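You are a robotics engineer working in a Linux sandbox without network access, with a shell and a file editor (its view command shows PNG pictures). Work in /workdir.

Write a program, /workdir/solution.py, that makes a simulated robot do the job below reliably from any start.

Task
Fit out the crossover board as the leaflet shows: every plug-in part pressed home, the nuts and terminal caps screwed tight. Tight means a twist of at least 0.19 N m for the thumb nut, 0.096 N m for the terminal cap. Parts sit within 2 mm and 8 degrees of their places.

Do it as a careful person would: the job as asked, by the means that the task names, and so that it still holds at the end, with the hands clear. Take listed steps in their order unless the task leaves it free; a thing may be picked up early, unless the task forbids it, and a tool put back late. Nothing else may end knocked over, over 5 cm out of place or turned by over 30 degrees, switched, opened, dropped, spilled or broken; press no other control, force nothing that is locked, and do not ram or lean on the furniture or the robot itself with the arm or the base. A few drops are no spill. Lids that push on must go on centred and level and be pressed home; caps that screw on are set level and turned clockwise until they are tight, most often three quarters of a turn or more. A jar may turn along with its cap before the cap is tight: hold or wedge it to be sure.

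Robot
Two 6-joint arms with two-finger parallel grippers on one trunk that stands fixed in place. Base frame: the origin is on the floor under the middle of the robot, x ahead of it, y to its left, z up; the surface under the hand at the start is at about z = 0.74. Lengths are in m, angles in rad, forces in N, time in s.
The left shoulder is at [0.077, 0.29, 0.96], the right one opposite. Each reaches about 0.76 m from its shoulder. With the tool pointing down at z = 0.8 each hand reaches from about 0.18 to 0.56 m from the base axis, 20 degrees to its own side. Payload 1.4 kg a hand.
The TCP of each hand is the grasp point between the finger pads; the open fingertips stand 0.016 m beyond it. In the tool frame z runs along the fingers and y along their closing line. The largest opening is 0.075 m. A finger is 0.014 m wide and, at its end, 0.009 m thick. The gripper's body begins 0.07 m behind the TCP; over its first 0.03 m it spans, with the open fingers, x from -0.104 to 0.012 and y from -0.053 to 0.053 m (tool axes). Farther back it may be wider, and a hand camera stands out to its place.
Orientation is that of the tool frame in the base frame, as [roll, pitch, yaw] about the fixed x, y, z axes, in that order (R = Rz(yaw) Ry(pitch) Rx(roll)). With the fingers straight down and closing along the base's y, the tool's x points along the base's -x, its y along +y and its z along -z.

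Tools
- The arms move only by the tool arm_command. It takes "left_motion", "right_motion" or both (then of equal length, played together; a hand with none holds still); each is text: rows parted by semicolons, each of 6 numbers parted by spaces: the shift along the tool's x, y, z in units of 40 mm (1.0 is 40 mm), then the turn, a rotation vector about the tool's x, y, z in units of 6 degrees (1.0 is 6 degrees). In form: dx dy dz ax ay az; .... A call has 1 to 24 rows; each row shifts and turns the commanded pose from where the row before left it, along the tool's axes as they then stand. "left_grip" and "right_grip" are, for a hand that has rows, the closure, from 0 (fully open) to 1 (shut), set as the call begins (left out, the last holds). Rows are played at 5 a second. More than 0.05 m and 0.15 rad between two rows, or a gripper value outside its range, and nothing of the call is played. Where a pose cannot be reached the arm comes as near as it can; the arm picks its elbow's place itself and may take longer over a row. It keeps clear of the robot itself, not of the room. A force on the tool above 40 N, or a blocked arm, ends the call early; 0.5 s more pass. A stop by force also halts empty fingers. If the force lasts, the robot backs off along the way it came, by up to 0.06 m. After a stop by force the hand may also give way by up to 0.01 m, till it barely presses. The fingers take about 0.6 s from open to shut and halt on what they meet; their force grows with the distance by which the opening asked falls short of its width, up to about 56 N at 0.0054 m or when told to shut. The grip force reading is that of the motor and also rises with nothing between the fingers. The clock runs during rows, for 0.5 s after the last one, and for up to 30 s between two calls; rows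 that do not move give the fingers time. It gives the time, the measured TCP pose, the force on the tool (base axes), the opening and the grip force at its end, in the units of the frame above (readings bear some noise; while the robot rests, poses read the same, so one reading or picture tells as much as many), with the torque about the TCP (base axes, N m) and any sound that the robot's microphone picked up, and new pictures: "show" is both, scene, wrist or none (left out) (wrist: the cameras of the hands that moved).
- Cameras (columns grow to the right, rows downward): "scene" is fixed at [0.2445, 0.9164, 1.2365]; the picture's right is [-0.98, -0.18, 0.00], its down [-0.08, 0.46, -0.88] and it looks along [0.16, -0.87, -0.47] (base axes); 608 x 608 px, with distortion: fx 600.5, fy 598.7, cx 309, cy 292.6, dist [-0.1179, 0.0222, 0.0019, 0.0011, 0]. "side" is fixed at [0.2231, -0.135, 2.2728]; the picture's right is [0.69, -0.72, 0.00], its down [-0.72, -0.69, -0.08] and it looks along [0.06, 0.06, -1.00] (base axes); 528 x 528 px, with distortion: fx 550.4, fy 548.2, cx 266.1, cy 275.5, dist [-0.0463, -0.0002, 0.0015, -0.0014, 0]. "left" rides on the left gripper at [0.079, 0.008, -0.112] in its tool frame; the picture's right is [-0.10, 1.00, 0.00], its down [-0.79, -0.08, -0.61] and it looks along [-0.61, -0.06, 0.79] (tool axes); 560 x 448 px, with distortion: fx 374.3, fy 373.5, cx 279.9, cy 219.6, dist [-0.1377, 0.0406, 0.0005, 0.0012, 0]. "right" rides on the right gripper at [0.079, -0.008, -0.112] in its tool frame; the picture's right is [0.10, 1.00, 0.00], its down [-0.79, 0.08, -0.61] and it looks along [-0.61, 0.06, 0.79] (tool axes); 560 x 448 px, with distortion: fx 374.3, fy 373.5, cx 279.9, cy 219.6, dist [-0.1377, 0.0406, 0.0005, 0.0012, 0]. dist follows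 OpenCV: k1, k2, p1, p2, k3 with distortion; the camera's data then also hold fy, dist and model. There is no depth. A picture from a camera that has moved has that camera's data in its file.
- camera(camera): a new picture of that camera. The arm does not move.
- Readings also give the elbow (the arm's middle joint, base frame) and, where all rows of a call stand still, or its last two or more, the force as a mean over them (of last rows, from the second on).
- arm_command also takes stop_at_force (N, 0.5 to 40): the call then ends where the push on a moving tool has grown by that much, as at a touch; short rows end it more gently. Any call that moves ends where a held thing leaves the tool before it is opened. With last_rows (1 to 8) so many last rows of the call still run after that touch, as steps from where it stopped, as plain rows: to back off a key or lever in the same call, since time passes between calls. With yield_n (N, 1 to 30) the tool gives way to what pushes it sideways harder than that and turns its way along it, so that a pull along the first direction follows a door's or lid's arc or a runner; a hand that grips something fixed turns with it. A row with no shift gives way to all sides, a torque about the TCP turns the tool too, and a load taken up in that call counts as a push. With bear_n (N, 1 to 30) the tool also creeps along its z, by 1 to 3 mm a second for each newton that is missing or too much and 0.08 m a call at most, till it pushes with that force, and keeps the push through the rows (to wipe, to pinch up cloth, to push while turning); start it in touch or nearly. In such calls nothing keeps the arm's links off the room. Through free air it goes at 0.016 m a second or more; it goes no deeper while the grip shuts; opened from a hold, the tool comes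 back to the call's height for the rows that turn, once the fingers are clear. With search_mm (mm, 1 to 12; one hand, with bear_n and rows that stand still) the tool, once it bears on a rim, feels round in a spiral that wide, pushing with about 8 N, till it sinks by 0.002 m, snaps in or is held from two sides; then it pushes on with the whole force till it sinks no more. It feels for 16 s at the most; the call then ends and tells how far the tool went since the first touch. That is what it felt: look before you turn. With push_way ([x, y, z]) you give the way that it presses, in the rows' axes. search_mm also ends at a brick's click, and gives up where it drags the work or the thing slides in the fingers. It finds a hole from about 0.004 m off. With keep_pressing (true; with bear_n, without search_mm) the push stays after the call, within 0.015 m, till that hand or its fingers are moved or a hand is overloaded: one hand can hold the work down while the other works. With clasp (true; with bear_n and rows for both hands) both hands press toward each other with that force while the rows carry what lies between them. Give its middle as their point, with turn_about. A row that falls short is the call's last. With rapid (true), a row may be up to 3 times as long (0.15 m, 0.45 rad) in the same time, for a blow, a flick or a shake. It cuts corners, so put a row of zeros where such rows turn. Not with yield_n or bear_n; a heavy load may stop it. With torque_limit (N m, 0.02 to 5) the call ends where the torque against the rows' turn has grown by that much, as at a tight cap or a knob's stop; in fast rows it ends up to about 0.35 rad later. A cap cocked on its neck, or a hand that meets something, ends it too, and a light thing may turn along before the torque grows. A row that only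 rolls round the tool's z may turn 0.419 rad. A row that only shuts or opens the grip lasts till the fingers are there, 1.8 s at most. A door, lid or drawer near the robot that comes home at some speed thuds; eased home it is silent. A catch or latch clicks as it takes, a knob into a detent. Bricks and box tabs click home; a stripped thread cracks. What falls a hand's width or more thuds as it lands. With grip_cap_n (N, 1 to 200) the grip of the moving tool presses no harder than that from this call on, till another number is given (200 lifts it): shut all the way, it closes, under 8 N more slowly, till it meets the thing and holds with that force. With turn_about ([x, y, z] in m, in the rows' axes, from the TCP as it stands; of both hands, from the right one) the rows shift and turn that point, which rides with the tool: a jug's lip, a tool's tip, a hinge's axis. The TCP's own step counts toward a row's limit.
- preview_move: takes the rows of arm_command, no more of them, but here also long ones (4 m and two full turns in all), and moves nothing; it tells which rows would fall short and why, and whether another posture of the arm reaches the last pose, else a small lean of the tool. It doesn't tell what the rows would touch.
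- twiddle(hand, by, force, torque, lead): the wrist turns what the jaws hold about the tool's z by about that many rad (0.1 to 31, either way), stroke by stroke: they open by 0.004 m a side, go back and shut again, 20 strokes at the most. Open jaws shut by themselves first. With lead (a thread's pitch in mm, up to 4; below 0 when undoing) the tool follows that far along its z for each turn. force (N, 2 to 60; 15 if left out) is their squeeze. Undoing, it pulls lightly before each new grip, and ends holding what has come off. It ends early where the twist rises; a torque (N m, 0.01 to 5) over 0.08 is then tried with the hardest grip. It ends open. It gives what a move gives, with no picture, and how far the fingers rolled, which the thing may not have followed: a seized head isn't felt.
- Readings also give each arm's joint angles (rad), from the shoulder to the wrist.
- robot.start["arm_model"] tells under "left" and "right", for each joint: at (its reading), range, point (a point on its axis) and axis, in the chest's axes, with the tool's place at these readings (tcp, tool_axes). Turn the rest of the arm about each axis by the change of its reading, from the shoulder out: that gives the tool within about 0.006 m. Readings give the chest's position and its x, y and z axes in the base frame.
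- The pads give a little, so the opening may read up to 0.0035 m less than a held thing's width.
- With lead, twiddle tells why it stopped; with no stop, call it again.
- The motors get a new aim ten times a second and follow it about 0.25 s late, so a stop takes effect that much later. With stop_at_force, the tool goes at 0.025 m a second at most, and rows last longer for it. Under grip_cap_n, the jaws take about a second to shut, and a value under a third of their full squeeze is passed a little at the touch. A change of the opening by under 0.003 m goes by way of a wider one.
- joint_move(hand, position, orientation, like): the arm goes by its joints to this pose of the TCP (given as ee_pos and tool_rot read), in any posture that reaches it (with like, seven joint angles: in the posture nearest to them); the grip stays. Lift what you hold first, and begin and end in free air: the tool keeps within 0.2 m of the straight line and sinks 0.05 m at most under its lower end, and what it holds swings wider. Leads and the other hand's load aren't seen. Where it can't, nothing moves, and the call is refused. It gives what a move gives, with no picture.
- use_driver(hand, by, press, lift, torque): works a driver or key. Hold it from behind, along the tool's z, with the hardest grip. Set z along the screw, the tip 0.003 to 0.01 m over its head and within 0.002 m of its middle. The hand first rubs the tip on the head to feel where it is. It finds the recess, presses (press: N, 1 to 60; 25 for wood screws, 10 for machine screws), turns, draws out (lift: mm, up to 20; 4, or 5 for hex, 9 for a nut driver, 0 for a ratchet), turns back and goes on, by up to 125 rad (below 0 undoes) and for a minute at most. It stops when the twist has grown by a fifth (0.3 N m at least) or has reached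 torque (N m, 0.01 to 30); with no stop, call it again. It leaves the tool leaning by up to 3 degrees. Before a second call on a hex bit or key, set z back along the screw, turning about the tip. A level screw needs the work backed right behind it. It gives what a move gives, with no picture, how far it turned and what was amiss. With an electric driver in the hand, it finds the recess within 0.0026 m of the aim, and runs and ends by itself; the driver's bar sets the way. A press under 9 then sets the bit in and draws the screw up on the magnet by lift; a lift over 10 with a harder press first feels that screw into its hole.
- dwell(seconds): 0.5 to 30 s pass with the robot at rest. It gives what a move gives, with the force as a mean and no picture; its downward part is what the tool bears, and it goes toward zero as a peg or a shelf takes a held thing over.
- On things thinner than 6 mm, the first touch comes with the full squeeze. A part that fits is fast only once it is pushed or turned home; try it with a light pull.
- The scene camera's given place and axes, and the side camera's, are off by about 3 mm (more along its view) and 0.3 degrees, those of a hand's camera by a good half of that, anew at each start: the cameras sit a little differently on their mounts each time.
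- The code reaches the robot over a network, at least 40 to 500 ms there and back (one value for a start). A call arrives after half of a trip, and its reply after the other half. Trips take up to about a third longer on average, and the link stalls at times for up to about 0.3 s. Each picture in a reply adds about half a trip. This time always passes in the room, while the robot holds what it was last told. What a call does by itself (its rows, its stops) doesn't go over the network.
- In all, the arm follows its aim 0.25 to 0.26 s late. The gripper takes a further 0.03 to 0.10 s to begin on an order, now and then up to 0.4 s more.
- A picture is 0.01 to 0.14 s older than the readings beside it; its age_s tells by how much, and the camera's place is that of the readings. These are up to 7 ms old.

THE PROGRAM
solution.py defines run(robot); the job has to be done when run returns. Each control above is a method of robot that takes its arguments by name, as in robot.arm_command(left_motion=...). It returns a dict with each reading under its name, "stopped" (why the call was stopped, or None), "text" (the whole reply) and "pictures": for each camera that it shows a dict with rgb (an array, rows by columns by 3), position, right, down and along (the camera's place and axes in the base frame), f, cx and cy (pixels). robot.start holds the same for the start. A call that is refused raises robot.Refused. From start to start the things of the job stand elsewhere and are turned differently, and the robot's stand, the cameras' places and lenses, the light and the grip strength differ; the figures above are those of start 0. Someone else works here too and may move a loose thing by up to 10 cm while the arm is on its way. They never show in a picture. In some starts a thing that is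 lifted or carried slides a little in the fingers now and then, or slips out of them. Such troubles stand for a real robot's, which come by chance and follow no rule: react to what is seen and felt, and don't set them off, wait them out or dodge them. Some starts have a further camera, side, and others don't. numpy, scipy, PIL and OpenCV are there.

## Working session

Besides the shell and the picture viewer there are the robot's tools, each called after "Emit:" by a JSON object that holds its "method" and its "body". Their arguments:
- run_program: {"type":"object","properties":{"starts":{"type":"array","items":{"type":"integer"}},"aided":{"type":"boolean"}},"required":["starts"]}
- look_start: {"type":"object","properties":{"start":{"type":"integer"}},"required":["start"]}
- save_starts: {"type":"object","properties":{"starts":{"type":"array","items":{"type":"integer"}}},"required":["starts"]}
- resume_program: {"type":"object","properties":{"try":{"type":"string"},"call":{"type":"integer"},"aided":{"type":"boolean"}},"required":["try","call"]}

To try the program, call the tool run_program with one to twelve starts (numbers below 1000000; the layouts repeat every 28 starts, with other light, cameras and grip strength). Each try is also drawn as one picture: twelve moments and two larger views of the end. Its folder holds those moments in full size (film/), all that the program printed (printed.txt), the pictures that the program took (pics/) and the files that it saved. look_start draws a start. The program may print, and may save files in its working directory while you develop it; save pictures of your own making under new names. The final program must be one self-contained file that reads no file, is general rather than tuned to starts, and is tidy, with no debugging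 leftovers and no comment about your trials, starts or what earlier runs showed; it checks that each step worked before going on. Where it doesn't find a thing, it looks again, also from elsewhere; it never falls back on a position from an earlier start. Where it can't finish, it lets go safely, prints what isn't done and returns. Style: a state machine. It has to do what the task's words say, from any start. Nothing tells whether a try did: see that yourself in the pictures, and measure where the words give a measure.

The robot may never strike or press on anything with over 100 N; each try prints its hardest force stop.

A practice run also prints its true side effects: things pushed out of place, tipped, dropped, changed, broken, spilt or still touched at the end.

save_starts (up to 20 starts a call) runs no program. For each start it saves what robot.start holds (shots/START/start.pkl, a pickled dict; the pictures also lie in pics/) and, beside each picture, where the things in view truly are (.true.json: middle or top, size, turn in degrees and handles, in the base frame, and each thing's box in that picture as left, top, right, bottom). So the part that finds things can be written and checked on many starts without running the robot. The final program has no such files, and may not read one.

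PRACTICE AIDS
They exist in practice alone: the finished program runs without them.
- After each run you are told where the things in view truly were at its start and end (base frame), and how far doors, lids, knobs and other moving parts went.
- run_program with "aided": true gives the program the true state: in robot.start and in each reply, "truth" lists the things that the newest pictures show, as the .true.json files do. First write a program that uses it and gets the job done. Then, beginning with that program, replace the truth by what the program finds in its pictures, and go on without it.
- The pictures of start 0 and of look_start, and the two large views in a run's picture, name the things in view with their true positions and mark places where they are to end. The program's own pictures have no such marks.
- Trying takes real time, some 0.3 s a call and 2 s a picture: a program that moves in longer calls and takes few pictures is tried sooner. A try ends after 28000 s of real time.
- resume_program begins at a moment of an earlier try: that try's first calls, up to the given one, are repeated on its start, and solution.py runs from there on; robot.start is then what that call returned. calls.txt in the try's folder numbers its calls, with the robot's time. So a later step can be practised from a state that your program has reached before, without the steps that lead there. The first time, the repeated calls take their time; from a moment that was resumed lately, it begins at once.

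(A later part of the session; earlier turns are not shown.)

```bash
cd /workdir; wc -l src/*.py; ls runs | tail -20; df -h /workdir /tmp | head
```

```text
   135 src/a_geom.py
   142 src/b_model.py
   280 src/c_view.py
   104 src/d_calib.py
    87 src/e_hand.py
   253 src/f_fit.py
    86 src/f_paint.py
    76 src/g_space.py
   269 src/h_rig.py
   187 src/i_move.py
   366 src/j_grasp.py
   257 src/k_see.py
   218 src/l_work.py
   163 src/m_fit.py
   215 src/n_main.py
  2838 total
027_start14
027_start2
027_start23
027_start26
027_start3
027_start5
028_start23
028_start26
028_start3
028_start5
028_start6
028_start8
029_start6
030_start6
031_start1
031_start10
031_start11
031_start4
031_start6
031_start7
Filesystem      Size  Used Avail Use% Mounted on
/dev/vda        252G  2.9G   79G   4% /
/dev/vda        252G  2.9G   79G   4% /
```

```bash
cd /workdir; cat src/l_work.py
```

```text
from k_see import *


# ------------------------------------------------------------------ handling

FULL_GRIP, GENTLE_GRIP = 200, 20


class Handler(Looker):
    """Picks parts up, looks at them in the hand, passes them on and lays them aside."""

    @property
    def holder(self):
        return next((arm for arm in self.arms if arm.load), None)

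    def check_hold(self, arm, view, shifts=(2, 0.4, 2), turns=(0.7, 4, 0.7)):
        """Measure with a hand's own camera how the part sits in its fingers; returns how well the view bears that out."""
        part = arm.load
        pose, support = refit(part.kind, view, arm.pose @ part.in_hand, spread_along(inv(part.in_hand), shifts, turns))
        if support > 0.35:
            part.in_hand = inv(arm.pose) @ pose
        return support

    def close_in(self, arm, part, grasp):
        """Bring the open fingers round a part; they are lined up with it before their tips get there."""
        arm.clear_opening = arm.opening
        depth = FINGER_TIP + 3 - apply(inv(grasp), part_balls(part.kind)[:, :3])[:, 2].min()
        backs = [min(depth, APPROACH - 8)] + [7] * bool(depth > 18) + [0]
        for back in backs:
            tool = part.pose @ grasp @ shift([0, 0, -back])
            self.slide(arm, tool, 0.35 if back == backs[0] else 0.15, hold=1)
            if norm(self.settle(arm, tool)) > 4.5:
                raise Trouble('the fingers have met something')

    def take(self, arm, part, widths, force=FULL_GRIP):
        """Shut the fingers on a part that is between the widths wide; it comes to lie in the middle between them."""
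        self.grip(arm, 0, hold=1 if force == FULL_GRIP else 4, grip_cap_n=force)
        if not widths[0] - 4.5 < arm.opening < widths[1] + 1.5:
            raise Trouble(f'the fingers have missed the {part.kind.name}')
        part.in_hand = inv(arm.pose) @ part.pose
        part.in_hand[1, 3] = -(arm.opening + 1.5 - np.abs(part.in_hand[1, :3]) @ part.kind.size) / 2 * np.round(-part.in_hand[1, 2])
        for each in self.arms:
            each.load = part if each is arm else None

    def let_go(self, arm):
        part, arm.load = arm.load, None
        part.pose, part.in_hand = arm.pose @ part.in_hand, None
        arm.clear_opening = arm.opening + 2 * MARGINS[2] + 2

    def rise(self, arm):
        """How far a hand has to rise for its part to be clear of the things next to it."""
        balls = place_balls(arm.pose @ arm.load.in_hand, part_balls(arm.load.kind))
        middle = np.append(balls[:, :2].mean(0), balls[:, 2].min())
        tops = [(solid.centre + solid.extent)[2] for solid in self.things() if solid.distance(middle) < 12]
        return max([30] + [top + 10 - middle[2] for top in tops])

    def withdraw(self, arm, **options):
        """Take a hand out of a tight spot: with a load it rises, without one it opens and backs off."""
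        if not arm.load and arm.opening < arm.clear_opening - 1.5:
            self.play({arm: arm.joints[None]}, {arm: arm.clear_opening}, hold=1, grip_cap_n=FULL_GRIP)
        goal = shift([0, 0, self.rise(arm)]) @ arm.pose if arm.load else arm.pose @ shift([0, 0, -APPROACH + 5])
        path = np.clip(arm.solve(between(arm.pose, goal, 8)), JOINT_LOW, JOINT_HIGH)
        arm.clear_opening = None
        return self.follow({arm: path}, 0.3, hold=1, **options)

    def get_clear(self):
        """After a mishap, give up a part that has left the fingers, and take the hands out of tight spots."""
        self.call('dwell', seconds=0.6)
        for arm in self.arms:
            if arm.has_lost_load:
                self.parts.remove(arm.load)
                arm.load, self.last_seen = None, arm.pose[:3, 3]
        for arm in self.arms:
            if arm.clear_opening is not None:
                self.withdraw(arm)

    def pick_up(self, arm, part, grasp):
        kind, grasps = part.kind, Grasps(part.kind, grasp[None])
        width, margin = grasps.width[0], self.margins(arm, part, grasps)[0][0]
        square = np.abs(grasp[2, 1]) < 0.02 and (kind.round or np.abs(grasp[:2, 1]).max() > 0.999)
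        reply = self.go_alone(arm, arm.solve(part.pose @ grasp @ shift([0, 0, -APPROACH])), min(width + 2 * margin, OPEN))
        view, solids = self.look(arm, reply), BOARD + RAILS + self.things(part)
        pose, support = refit(kind, view, part.pose, spread_along(inv(part.pose), [2, 2, 0.7], [0.5, 0.5, 2]), solids)
        if support < 0.3 or norm((pose - part.pose)[:3, 3]) > 6 or (kind.colour in HUES and likeness(kind, pose, [view], solids) < 0.1):
            raise Trouble(f'the {kind.name} is not where it was')
        part.pose = pose
        self.close_in(arm, part, grasp)
        self.take(arm, part, (width, width) if square else (min(kind.size), width), FULL_GRIP if square else GENTLE_GRIP)
        view = self.look(arm, self.withdraw(arm, show='wrist'))
        return self.check_hold(arm, view) if square else self.check_hold(arm, view, (2, 2, 1), (2, 4, 8))

    def meet(self, giver, stands, opening):
        """Take both arms to the first of the stands that they can get to; returns the reply."""
        taker = self.other(giver)
        for offer, wait in islice(stands, 6):
            with suppress(NoWay):
                return self.travel({giver: offer, taker: wait}, {taker: opening}, show='wrist')
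        raise Trouble('the hands cannot meet')

    def watches(self, arm, sides, farthest):
        """Stands at which the other hand's camera looks at the held part from one of its sides."""
        viewer, draw = self.other(arm), lambda low, high: self.random.uniform(low, high, 400)
        tools = (self.random.choice(sides, 400) @ shift(draw(160, farthest)[:, None] * EZ) @ turn(0, np.pi)
                 @ turn(2, draw(-np.pi, np.pi)) @ turn(0, -draw(4, 16) * DEG) @ inv(viewer.mount))
        tools = tools[hands_gap(arm.load.in_hand @ tools, arm.opening, OPEN) > 23]
        if len(tools):
            for offer, watch in self.meetings(arm, inv(arm.load.in_hand), self.random.choice(tools, 6000), 0):
                if self.room_between({arm: offer, viewer: watch}, {arm: arm.opening, viewer: OPEN}) > 22:
                    yield offer, watch

    def present(self, arm, used):
        """Hold a part up to the other hand's camera so that its pins show, from a side not yet used; returns that view.

        The can is shown from nearly straight below, other parts from about their own level."""
        part, viewer = arm.load, self.other(arm)
        kind, grasp = part.kind, inv(part.in_hand)
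        hand, body = Hand(grasp, arm.opening), Solid(np.eye(4), kind.half, kind.round)
        pins = np.vstack([pin_strokes(kind).reshape(-1, 3) * end for end in ((1,) if kind.round else (1, -1))])
        best, leeway = (165 * DEG, 15 * DEG) if kind is CAN else (90 * DEG, 53 * DEG)
        slants = self.random.uniform(-1, 1, 100)
        sides = turn(2, self.random.uniform(-np.pi, np.pi, 100)) @ turn(1, best + leeway * slants)
        merits = [np.mean(~hand.hides(160 * way, pins) & ~body.hides(160 * way, pins)) - 0.8 * abs(slant) * leeway
                  - np.mean(hand.hides(160 * way, part_balls(kind)[:, :3])) - 0.5 * sum(norm(way - side) < 0.6 * leeway for side in used)
                  for way, slant in zip(sides[:, :3, 2], slants)]
        stands = (stand for count in range(4, 64, 3) for stand in self.watches(arm, sides[np.argsort(merits)[-count:]], 196 + count))
        return self.look(viewer, self.meet(arm, stands, OPEN))

    def showings(self, arm, count):
        """Views of a held part from several sides, each with the part's pose in it and its support; they also correct the hold."""
        part, used = arm.load, []
        for _ in range(count):
            view = self.present(arm, used)
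            held = self.check_hold(arm, self.look(arm))
            pose, support = refit(part.kind, view, arm.pose @ part.in_hand, spread_along(inv(part.in_hand), [2.5] * 3, [1, 2 if held > 0.5 else 5, 1]))
            if held < 0.5 < support:
                part.in_hand = inv(arm.pose) @ pose
            used.append(unit(apply(inv(pose), view.eye)))
            yield view, pose, support

    def find_roll(self, arm):
        """Turn the can's pose in the hand so that it has its pins where two views of its bottom agree that they are."""
        part, angles, found = arm.load, np.arange(0, 180, 0.5) * DEG, []
        for view, pose, _ in self.showings(arm, 5):
            evidence = roll_evidence(view, pose, turn(2, angles))
            if evidence is None:
                part.in_hand, found = part.in_hand @ turn(0, np.pi), []
            elif evidence.max() > 0.15:
                roll = angles[np.argmax(evidence)]
                near = [wrap(other - roll, np.pi) for other in found if abs(wrap(other - roll, np.pi)) < 4 * DEG]
                found.append(roll)
                if near:
                    part.in_hand = part.in_hand @ turn(2, roll + np.mean(near + [0]))
                    return
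        raise Trouble('the pins of the can capacitor are not to be seen')

    def find_pins_end(self, arm):
        """Turn a box's pose in the hand so that it has its pins on the side where they are seen."""
        part, evidence = arm.load, 0
        variants = pin_variants(part.kind, np.eye(4))
        for view, pose, support in self.showings(arm, 3):
            evidence = evidence + support * pin_evidence(part.kind, [view], pose @ variants)
            if evidence.max() > max(np.sort(evidence)[-2] + 1.5, 1):
                break
        part.in_hand = part.in_hand @ variants[np.argmax(evidence)]

    def examine(self, arm):
        """Find out with both hands' cameras how the part sits in the fingers, and where it has its pins."""
        part = arm.load
        if part.kind is CAN:
            self.find_roll(arm)
        elif part.kind.pitch:
            self.find_pins_end(arm)
        else:
            next(self.showings(arm, 1))
        part.pins_known = True

    def hand_over(self, giver, taken):
        """Pass a part on to the other hand's grasp taken, unless it has shifted so that the hands would touch."""
        taker, part = self.other(giver), giver.load
        width, before = Grasps(part.kind, taken[None]).width[0], part.in_hand
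        stands = (stand for _ in range(10) for stand in self.meetings(giver, inv(before), taken))
        reply = self.meet(giver, stands, width + 2 * MARGINS[1])
        views = [self.look(arm, reply) for arm in (giver, taker)]
        self.check_hold(giver, views[0])
        if hands_apart(part.kind, inv(part.in_hand), Grasps(part.kind, taken[None]))[0] < 0.5:
            return
        part.pose, support = refit(part.kind, views[1], giver.pose @ part.in_hand, spread_along(np.eye(4), [1.5] * 3, [1] * 3))
        if support < 0.25:
            raise Trouble(f'the {part.kind.name} is not where it should be')
        self.close_in(taker, part, taken)
        self.take(taker, part, (width, width))
        giver.clear_opening, taker.clear_opening = giver.opening + 2 * MARGINS[2] + 2, None
        self.grip(giver, giver.clear_opening, grip_cap_n=FULL_GRIP)
        reply = self.follow({arm: self.line(arm, arm.pose @ shift([0, 0, -25])) for arm in self.arms}, 0.3, show='wrist')
        giver.clear_opening = None
        self.check_hold(taker, self.look(taker, reply))
        part.pins_known &= not part.kind.round

    def lay_aside(self, arm):
        """Put the part on the open table, where it can best be taken from to its place."""
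        part, options = arm.load, []
        place = min((place for place in PLACES if place.kind is part.kind), key=lambda place: bool(self.filled(place)))
        goal = (arm.pose[:3, 3] + place.pose[:3, 3]) / 2 if part.kind.pitch else place.pose[:3, 3]
        for pose in islice(self.free_places(arm, part, goal), 14):
            options.append((self.best_way(Part(part.kind, pose), place)[1] + 0.15 * len(options), pose))
            if np.isfinite([cost for cost, _ in options]).sum() > 5:
                break
        if not options:
            raise Trouble(f'there is no room for the {part.kind.name}')
        pose = min(options, key=lambda option: option[0])[1]
        reply = self.go_alone(arm, arm.solve(shift([0, 0, 28]) @ pose @ inv(part.in_hand)))
        self.check_hold(arm, self.look(arm, reply))
        arm.clear_opening = arm.opening
        self.slide(arm, shift([0, 0, 0.5]) @ pose @ inv(part.in_hand), 0.2, hold=1)
        self.press(arm, part.in_hand[:3, 3], [0, 0, -2], rows=2)
        self.let_go(arm)
        part.moves += 1
        self.withdraw(arm)
```

```bash
cd /workdir; cat src/f_fit.py src/f_paint.py
```

```text
from e_hand import *
from functools import lru_cache


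# ------------------------------------------------- fitting things to pictures

def match_edges(view, strokes, seen, radius):
    """For each stroke in sight: its index, a point on it, its normal, and the place and strength of the nearest edge."""
    index = np.flatnonzero(seen.sum(1) >= 3)
    uv = view.project(strokes[index])
    across = normals(uv)
    offsets = np.arange(-radius - 1.5, radius + 1.6, 0.5)
    p = profiles(view.light, uv, across, seen[index], offsets)
    offset, height = peaks(np.sqrt(norm(p[:, 4:] - p[:, :-4])), offsets[2:-2], 1 / (1 + 0.6 * (offsets[2:-2] / radius) ** 2))
    rows = np.arange(len(index))
    middle = np.round((seen[index] * np.arange(seen.shape[1])).sum(1) / seen[index].sum(1)).astype(int)
    return index, middle, across[rows, middle], (uv[rows, middle] * across[rows, middle]).sum(-1) + offset, height ** 2


def fit_edges(views, outline, first, spread, radii, growth=0.0, start=np.zeros(6)):
    """Move a thing from the pose first until its outline lies on the views' edges.

    outline(view, pose) gives strokes in the thing's frame and which of their points are in sight; the rows of
    spread are the twists by which first may be off, start tells how much of each to begin with, and growth is the
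    share by which the size may be off. Returns the pose, the share of the outline that found an edge, and the
    information matrix."""
    def placed(states):
        poses = first @ twist(states[..., :6] @ spread)
        poses[..., :3, :3] *= 1 + growth * states[..., 6:, None]
        return poses

    steps = np.vstack([np.zeros(7), 1e-3 * np.eye(7)])
    state, support, matrix = np.append(start, 0), 0.0, np.eye(7)
    for radius in radii:
        matches = []
        for view in views:
            strokes, seen = outline(view, first @ twist(state[:6] @ spread))
            if np.any(seen.sum(1) >= 3):
                index, middle, across, target, strength = match_edges(view, apply(placed(state), strokes), seen, radius)
                matches.append((view, strokes[index, middle], across, target, np.clip(strength / 0.05 - 0.3, 0, 1)))
        if not matches:
            return first, 0.0, np.linalg.inv(spread.T @ spread)
        trust = np.concatenate([match[-1] for match in matches])
        for width in np.geomspace(radius / 1.5, max(radius / 5, 0.6), 3):
            poses = placed(state + steps)
            error = np.hstack([(view.project(apply(poses, points)) * across).sum(-1) - target
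                               for view, points, across, target, _ in matches])
            J = (error[1:] - error[0]).T / 1e-3
            weight = trust / (1 + (error[0] / width) ** 2) ** 2 / 0.6 ** 2
            matrix = J.T @ (J * weight[:, None]) + np.eye(7)
            change = -np.linalg.solve(matrix, J.T @ (weight * error[0]) + state)
            state = state + change
        support = np.sum(trust / (1 + ((error[0] + J @ change) / 0.9) ** 2)) / (len(trust) + 2)
    return first @ twist(state[:6] @ spread), support, np.linalg.inv(spread) @ matrix[:6, :6] @ np.linalg.inv(spread).T


def fit_seat(view, side, opening):
    """The pose of a hand's camera in the tool frame and its information, from the open fingers in its picture."""
    strokes = apply(inv(MOUNT[side]), hand_outline(side, opening))
    seen = np.ones(strokes.shape[:2], bool)
    fits = [fit_edges([view], lambda *_: (strokes, seen), view.pose @ shift([0, *step]), np.diag(SEAT_SPREAD),
                      (12, 8, 5, 3, 2)) for step in ((0, 0), (2, -2.5), (-2, 2.5))]
    pose, support, information = max(fits, key=lambda fit: fit[1])
    return MOUNT[side] @ inv(pose) @ view.pose, support, information


@lru_cache(None)
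def body_edges(kind):
    """Strokes along a part's edges, with the normals of the two faces that meet there."""
    half, edges = kind.half, []
    if kind.round:
        for radius, z, *slopes in RINGS.get(kind, [(half[0], -half[2], -90, 0), (half[0], half[2], 0, 90)]):
            edges += [(arc, *(np.cos(slope * DEG) * unit(arc * [1, 1, 0]) + np.sin(slope * DEG) * EZ for slope in slopes))
                      for arc in arcs([0, 0, z], radius, 12 if radius > 5 else 6)]
    else:
        for axis, b, c in np.array([(EX, EY, EZ), (EY, EZ, EX), (EZ, EX, EY)]):
            for m, n in ((b, c), (b, -c), (-b, c), (-b, -c)):
                for end in (-1, 1):
                    line = stroke(m + n + 0.08 * end * axis, m + n + 0.82 * end * axis) * half
                    edges.append((line, m + 0 * line, n + 0 * line))
    return [np.array(column) for column in zip(*edges)]


def part_outline(kind, eye):
    """Strokes along the edges of a part, and which of their points face the eye; eyes may be stacked."""
    strokes, m, n = body_edges(kind)
    way = unit(eye[..., None, None, :] - strokes)
    a, b = (way * m).sum(-1, keepdims=True), (way * n).sum(-1, keepdims=True)
    facing = np.maximum(a, b)[..., 0] > 0.04
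    outward = unit(np.where(a * b < 0, np.abs(b) * m + np.abs(a) * n, m + n))
    strokes = strokes + kind.bevel * (outward - m - n) * ((m * n).sum(-1, keepdims=True) < 0.5)
    if kind.round and kind.half[2] > 8:
        radius, distance = kind.half[0], np.hypot(eye[..., 0], eye[..., 1])[..., None]
        angle = np.arctan2(eye[..., 1], eye[..., 0])[..., None] + np.arccos(radius / np.maximum(distance, radius)) * [1, 1, -1, -1]
        heights = np.outer([1, -1, 1, -1], np.linspace(0.08, 0.82, 6)) * kind.half[2]
        flanks = np.stack(np.broadcast_arrays(radius * np.cos(angle)[..., None], radius * np.sin(angle)[..., None], heights), -1)
        strokes = np.concatenate([strokes, flanks], -3)
        facing = np.concatenate([facing, np.broadcast_to((distance > 2 * radius)[..., None], flanks.shape[:-1])], -2)
    return strokes, facing


def fit_part(kind, views, first, spread, solids=(), radii=(5, 3, 2), start=np.zeros(6)):
    def outline(view, pose):
        strokes, seen = part_outline(kind, apply(inv(pose), view.eye))
        points = apply(pose, strokes)
        uv = view.project(points)
        seen = seen & (norm(uv[:, 0] - uv[:, -1]) > 3)[:, None]
        seen[seen] = view.in_sight(points[seen], solids)
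        return strokes, seen

    return fit_edges(views, outline, first, spread, radii, 0.025, start)


def refit(kind, view, pose, spread, solids=()):
    """Fit a part to one view, and its support; the poorer that is, the more often the fit begins anew from farther off."""
    def merit(fit):
        off = np.linalg.solve(spread.T, untwist(inv(pose) @ fit[0]))
        return fit[1] - 0.025 * min(norm(off), 5)

    best = fit_part(kind, [view], pose, spread, solids, (8, 5, 3, 2))
    for k, start in enumerate(np.random.default_rng(0).normal(0, 1, (24, 6))):
        if best[1] > 0.82 - 0.015 * k:
            break
        fit = fit_part(kind, [view], pose, spread, solids, (8, 5, 3, 2)[k % 2:], start * (0.6 + 0.1 * k))
        best = max(best, fit, key=merit)
    return best[:2]


def pin_strokes(kind):
    top = -kind.half[2]
    return np.array([stroke([0, y, top - 1.5], [0, y, top - PIN_LENGTH + 1]) for y in (kind.pitch / 2, -kind.pitch / 2)])


def pin_evidence(kind, views, poses, solids=()):
    """For each pose, how well the views bear out pins where that pose puts them; below zero speaks against it."""
    offsets = np.arange(-4, 4.1, 0.5)
    total = np.zeros(len(poses))
    for view in views:
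        points = apply(poses, pin_strokes(kind).reshape(-1, 3)).reshape(len(poses), 2, -1, 3)
        seen = view.in_sight(points, solids)
        for k, pose in enumerate(poses):
            seen[k] &= ~Solid(pose, kind.half, kind.round).hides(view.eye, points[k], 0.4)
        points, seen = points.reshape(-1, 6, 3), seen.reshape(-1, 6)
        uv = view.project(points)
        across = normals(uv) * max(view.scale(points[0, 0]) / 2, 0.8)
        p = profiles(view.light.mean(-1), uv, across, seen, offsets)
        rest = np.abs(p - np.linspace(p[:, :2].mean(1), p[:, -2:].mean(1), len(offsets), axis=1))
        ridge = np.sqrt(np.mean(rest[:, 4:-4] ** 2, 1)) - 0.4 * np.abs(p[:, :2].mean(1) - p[:, -2:].mean(1))
        weight = seen.mean(1) * np.clip(norm(uv[:, 0] - uv[:, -1]) / 6, 0, 1)
        total += (weight * np.clip(ridge / 0.04 - 1, -1, 2)).reshape(-1, 2).sum(1)
    return total


def roll_evidence(view, pose, rolls):
    """For each roll of the can, how well a view from below shows the grey tips of its pins before its blue bottom;
    None if the view shows the lid instead."""
    step, eye = 0.25, apply(inv(pose), view.eye) + CAN.half[2] * EZ
    grid = square_grid(14, step, -CAN.half[2]).reshape(113, 113, 3)
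    face = norm(grid[..., :2]) < 10
    face[face] = view.in_sight(apply(pose, grid[face]))
    blue = sample(view.light[..., 2] - view.light[..., 0], view.project(apply(pose, grid))) * face
    if face.sum() > 1500 and np.median(blue[face]) < 0.2:
        return None
    around = cv2.morphologyEx(blue, cv2.MORPH_CLOSE, cv2.getStructuringElement(cv2.MORPH_ELLIPSE, (25, 25)))
    grey = cv2.GaussianBlur((around - blue) / np.maximum(around, 0.25) * face, (0, 0), 0.6 / step)
    tips = np.outer(np.linspace(0.55, 0.9, 4) * PIN_LENGTH / eye[2], eye[:2])
    moves = square_grid(1.5, step)[:, None, None, :2]
    rows = CAN.pitch / 2 * rolls[:, None, :2, 1]
    first, second = (sample(grey, 56 + (tips + moves + side * rows) / step).mean(-1) for side in (1, -1))
    return (np.sqrt(first * second) - 0.02 * norm(moves[..., 0, :]) ** 2).max(0)


def edge_maps(view, middle, zoom, size):
    """How strong an edge of each of eight directions is near each pixel of a scaled square of the picture."""
    span = int(size / zoom) + 1
    patch = cv2.resize(cv2.getRectSubPix(view.rgb, (span, span), tuple(middle)), (size, size), interpolation=cv2.INTER_AREA)
    light = cv2.GaussianBlur(np.log(patch.astype(np.float32) + 25), (0, 0), 0.8)
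    gx, gy = (cv2.Sobel(light, cv2.CV_32F, *order, scale=0.25) for order in ((1, 0), (0, 1)))
    strength = [norm(gx * np.float32(np.cos(a)) + gy * np.float32(np.sin(a))) for a in np.arange(8) * np.pi / 8]
    maps = [np.maximum(strength[k] - 1.5 * strength[k - 4] - 0.012, 0) for k in range(8)]
    return np.array([cv2.GaussianBlur(cv2.dilate(m / (m + 0.05), np.ones((3, 3))), (0, 0), 1.0) for m in maps]), size / span


def outline_scores(kind, views, poses, moves, solids, grain=1.6):
    """How well the part's outline meets edges in the views, for each of the poses shifted by each of the moves.

    The pictures are looked at with grain pixels to the mm at most."""
    centre = poses[:, :3, 3].mean(0)
    total, weights = np.zeros((len(poses), len(moves))), np.full(len(poses), 1e-6)
    for view in views:
        strokes, facing = part_outline(kind, apply(inv(poses), view.eye[None])[:, 0])
        points = apply(poses, strokes[:, :, [1, 4]].reshape(len(poses), -1, 3)).reshape(len(poses), -1, 2, 3)
        uv, middle, scale = view.project(points), view.project(centre), view.scale(centre)
        along = uv[:, :, 1] - uv[:, :, 0]
        weight = (facing[:, :, [1, 4]] & view.sees(uv)) * np.minimum(norm(along) / scale, 6)[..., None]
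        for solid in solids:
            if solid.distance(centre) < 50:
                weight[weight > 0] *= ~solid.hides(view.eye, points[weight > 0], -2.5)
        if not weight.any() or middle[0] < -200:
            continue
        direction = np.round(np.arctan2(along[..., 0], -along[..., 1]) / (np.pi / 8)).astype(int) % 8
        steps, zoom = view.project(centre + moves) - middle, min(grain / scale, 1)
        size = 2 * int(zoom * (1.3 * scale * (norm(kind.half) + 10) + np.abs(steps).max())) + 1
        maps, zoom = edge_maps(view, middle, zoom, size)
        cells, steps = np.round(zoom * (uv - middle)).astype(int) + size // 2, np.round(zoom * steps).astype(int) @ [1, size]
        index = ((direction[..., None] * size + cells[..., 1]) * size + cells[..., 0]).reshape(len(poses), -1)
        weight = weight.reshape(len(poses), -1).astype(np.float32)
        steps, back = np.unique(steps, return_inverse=True)
        for k in range(len(poses)):
            used = weight[k] > 0
            total[k] += (maps.take(index[k, used] + steps[:, None], mode='clip') @ weight[k, used])[back]
        weights += weight.sum(1)
    return total / (weights + 0.15 * np.median(weights))[:, None]


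def leaning_poses(kind, centre):
    """Turns in all directions, as far as the body's outline tells them apart."""
    steps = np.arange(-110 * (kind is CAN), 110)
    axes = turn(2, steps * np.pi * (3 - np.sqrt(5))) @ turn(1, np.arccos((steps + 0.5) / 110))
    rolls = turn(2, np.zeros(1) if kind.round else np.arange(0, 180, 13.9) * DEG)
    return shift(centre) @ (axes[:, None] @ rolls).reshape(-1, 4, 4)


def resting_poses(kind, x, y, level):
    """The ways in which a part can rest on a level surface, as far as its body's outline tells them apart."""
    sides = [turn(1, np.pi / 2)] + [turn(0, np.pi / 2)] * (not kind.round) + [turn(1, -np.pi / 2), turn(1, np.pi)] * (kind is CAN)
    poses = []
    for side in sides + [np.eye(4)]:
        yaws = np.zeros(1) if kind.round and abs(side[2, 2]) > 0.9 else np.arange(0, 180, 7.5) * DEG
        poses += list(shift([x, y, level + np.abs(side[2, :3]) @ kind.half]) @ turn(2, yaws) @ side)
    return np.array(poses)


def spread_along(axes, shifts, turns):
    """A spread in mm and degrees along the columns of axes, which are given in the thing's frame."""
    return np.kron(np.eye(2), axes[:3, :3].T) * np.concatenate([shifts, np.multiply(turns, DEG)])[:, None]


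def best_few(poses, moves, scores, count):
    chosen = np.argsort(-scores.max(1))[:count]
    return shift(moves[scores[chosen].argmax(1)]) @ poses[chosen]


def square_grid(reach, step, heights=(0,)):
    line = np.arange(-round(reach / step), round(reach / step) + 1) * step
    return np.stack(np.meshgrid(line, line, heights), -1).reshape(-1, 3).astype(float)


def pin_variants(kind, pose):
    """The poses that give a part's body the same outline."""
    if kind.round:
        return np.concatenate([pose @ turn(0, flip) @ turn(2, np.arange(0, 180, 4) * DEG) for flip in (0, np.pi)])
    return pose @ turn(0, np.arange(0, 360, 90 if kind.size[1] == kind.size[2] else 180) * DEG)
from f_fit import *


# ------------------------------------------------- telling things by their colour

HUES = {'red': (1, 9, 0.4), 'orange': (21.5, 4.5, 0.55), 'brass': (39.5, 4, 0.5), 'yellow': (47, 5, 0.6),
        'green': (139, 20, 0.3), 'blue': (225, 12, 0.42), 'purple': (268, 16, 0.3)}
COLOURS = list(HUES) + ['white', 'grey', 'black']


def ramp(value, low, high):
    return np.clip((value - low) / (high - low), 0, 1)


@lru_cache(5)
def tones(view):
    """Pictures of hue, saturation and value (the table's is one), of neutrality, of detail and of the light around."""
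    pixels = view.rgb[::5, ::5][view.free[::5, ::5] > 0].astype(np.float32)
    plain = pixels[(np.ptp(pixels, axis=1) < 0.2 * pixels.max(1)) & (pixels.max(1) > 80) & (pixels.max(1) < 252)]
    table = np.median(plain, 0) if len(plain) > 300 else np.float32([170] * 3)
    hsv = cv2.cvtColor(cv2.GaussianBlur(view.rgb.astype(np.float32), (0, 0), 0.7) / table, cv2.COLOR_RGB2HSV)
    neutral = ramp(hsv[..., 1] * np.minimum(hsv[..., 2] / 0.4, 1), 0.24, 0.14)
    fine = np.log(hsv[..., 2] + 0.1)
    detail = np.abs(fine - cv2.GaussianBlur(fine, (0, 0), 2)) * cv2.erode(neutral * view.free, np.ones((5, 5)))
    around = np.where((view.free > 0) & (neutral > 0.5), 100 * hsv[..., 2], 95)[::4, ::4].clip(65, 255).astype(np.uint8)
    return hsv, neutral, cv2.GaussianBlur(detail, (0, 0), 2), cv2.medianBlur(around, 25)


def paint(view, points):
    """How much each of the points looks like each of the colours."""
    hsv, neutral, detail, around = tones(view)
    uv = view.project(points)
    hue, strength, value = np.moveaxis(sample(hsv, uv, cv2.INTER_NEAREST), -1, 0)
    relative = 100 * value / np.maximum(sample(around, uv / 4), 1)
    neutral, detail = sample(neutral, uv), sample(detail, uv)
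    shares = [ramp(np.abs(wrap(hue - middle, 360)), 1.4 * width, 0.7 * width) * ramp(strength, least - 0.12, least)
              * ramp(value, 0.12, 0.25) for middle, width, least in HUES.values()]
    shares += [neutral * ramp(relative, 1.05, 1.22), neutral * ramp(detail, 0.008, 0.025) * ramp(value, 0.3, 0.5),
               neutral * ramp(value, 0.65, 0.5) * ramp(relative, 0.8, 0.6)]
    return np.stack(shares, -1)


def colour_maps(views, grid, solids):
    """How much of each colour the views show at each point of the grid, and how well they show the point at all."""
    total, weights = np.zeros(grid.shape[:-1] + (len(COLOURS),), np.float32), np.zeros(grid.shape[:-1], np.float32)
    for view in views:
        way = view.eye - grid
        weight = ramp(way[..., 2] / norm(way), 0.55, 0.8) * ramp(norm(way), 520, 300) * view.sees(view.project(grid))
        for solid in solids:
            near = (weight > 0) & np.all(np.abs(grid - solid.centre)[..., :2] < solid.extent[:2] + 3 * solid.extent[2] + 12, -1)
            weight[near] *= ~solid.hides(view.eye, grid[near], 2.5)
        seen = weight > 0
        if seen.any():
            total[seen] += weight[seen, None] * paint(view, grid[seen])
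            weights += weight
    return total, weights


def colour_spots(kind, total, weights, grid, count):
    """The middles of the patches that have the part's colour and about its size, and how clear they are."""
    radius = kind.half[1:].mean() if kind.pitch else kind.half[0]
    amount, weight = (cv2.GaussianBlur(image, (0, 0), 0.5 * radius / (grid[1, 0, 0] - grid[0, 0, 0]))
                      for image in (total[..., COLOURS.index(kind.colour)].copy(), weights))
    share, spots = amount / (weight + 0.15) * (weights > 0.05), []
    while share.max() > 0.25 and len(spots) < count:
        spots.append((grid.reshape(-1, 3)[np.argmax(share)], share.max()))
        share[norm(grid - spots[-1][0]) < 1.8 * radius] = 0
    return spots


def likeness(kind, pose, views, solids=()):
    """How much more of the part's colour there is on its body than around it."""
    corners = part_outline(kind, np.zeros(3))[0][:, 2]
    inside, outside = [], []
    for view in views:
        uv = view.project(apply(pose, corners))
        if np.any(uv < -900):
            continue
        hull, middle = cv2.convexHull(uv.astype(np.float32))[:, 0], uv.mean(0)
        rim = (hull + np.linspace(0, 0.75, 4)[:, None, None] * (np.roll(hull, 1, 0) - hull)).reshape(-1, 2) - middle
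        rings = ([0.3 * rim, 0.55 * rim, 0.8 * rim], [rim + 4 * view.scale(pose[:3, 3]) * unit(rim)])
        for shares, ring in zip((inside, outside), rings):
            points = view.eye + view.rays(middle + np.vstack(ring)) * (norm(view.eye - pose[:3, 3]) - 5)
            points = points[view.in_sight(points, solids)]
            shares += list(paint(view, points)[:, COLOURS.index(kind.colour)])
    return np.sum(inside) / (len(inside) + 10) - 0.7 * np.sum(outside) / (len(outside) + 10)
```

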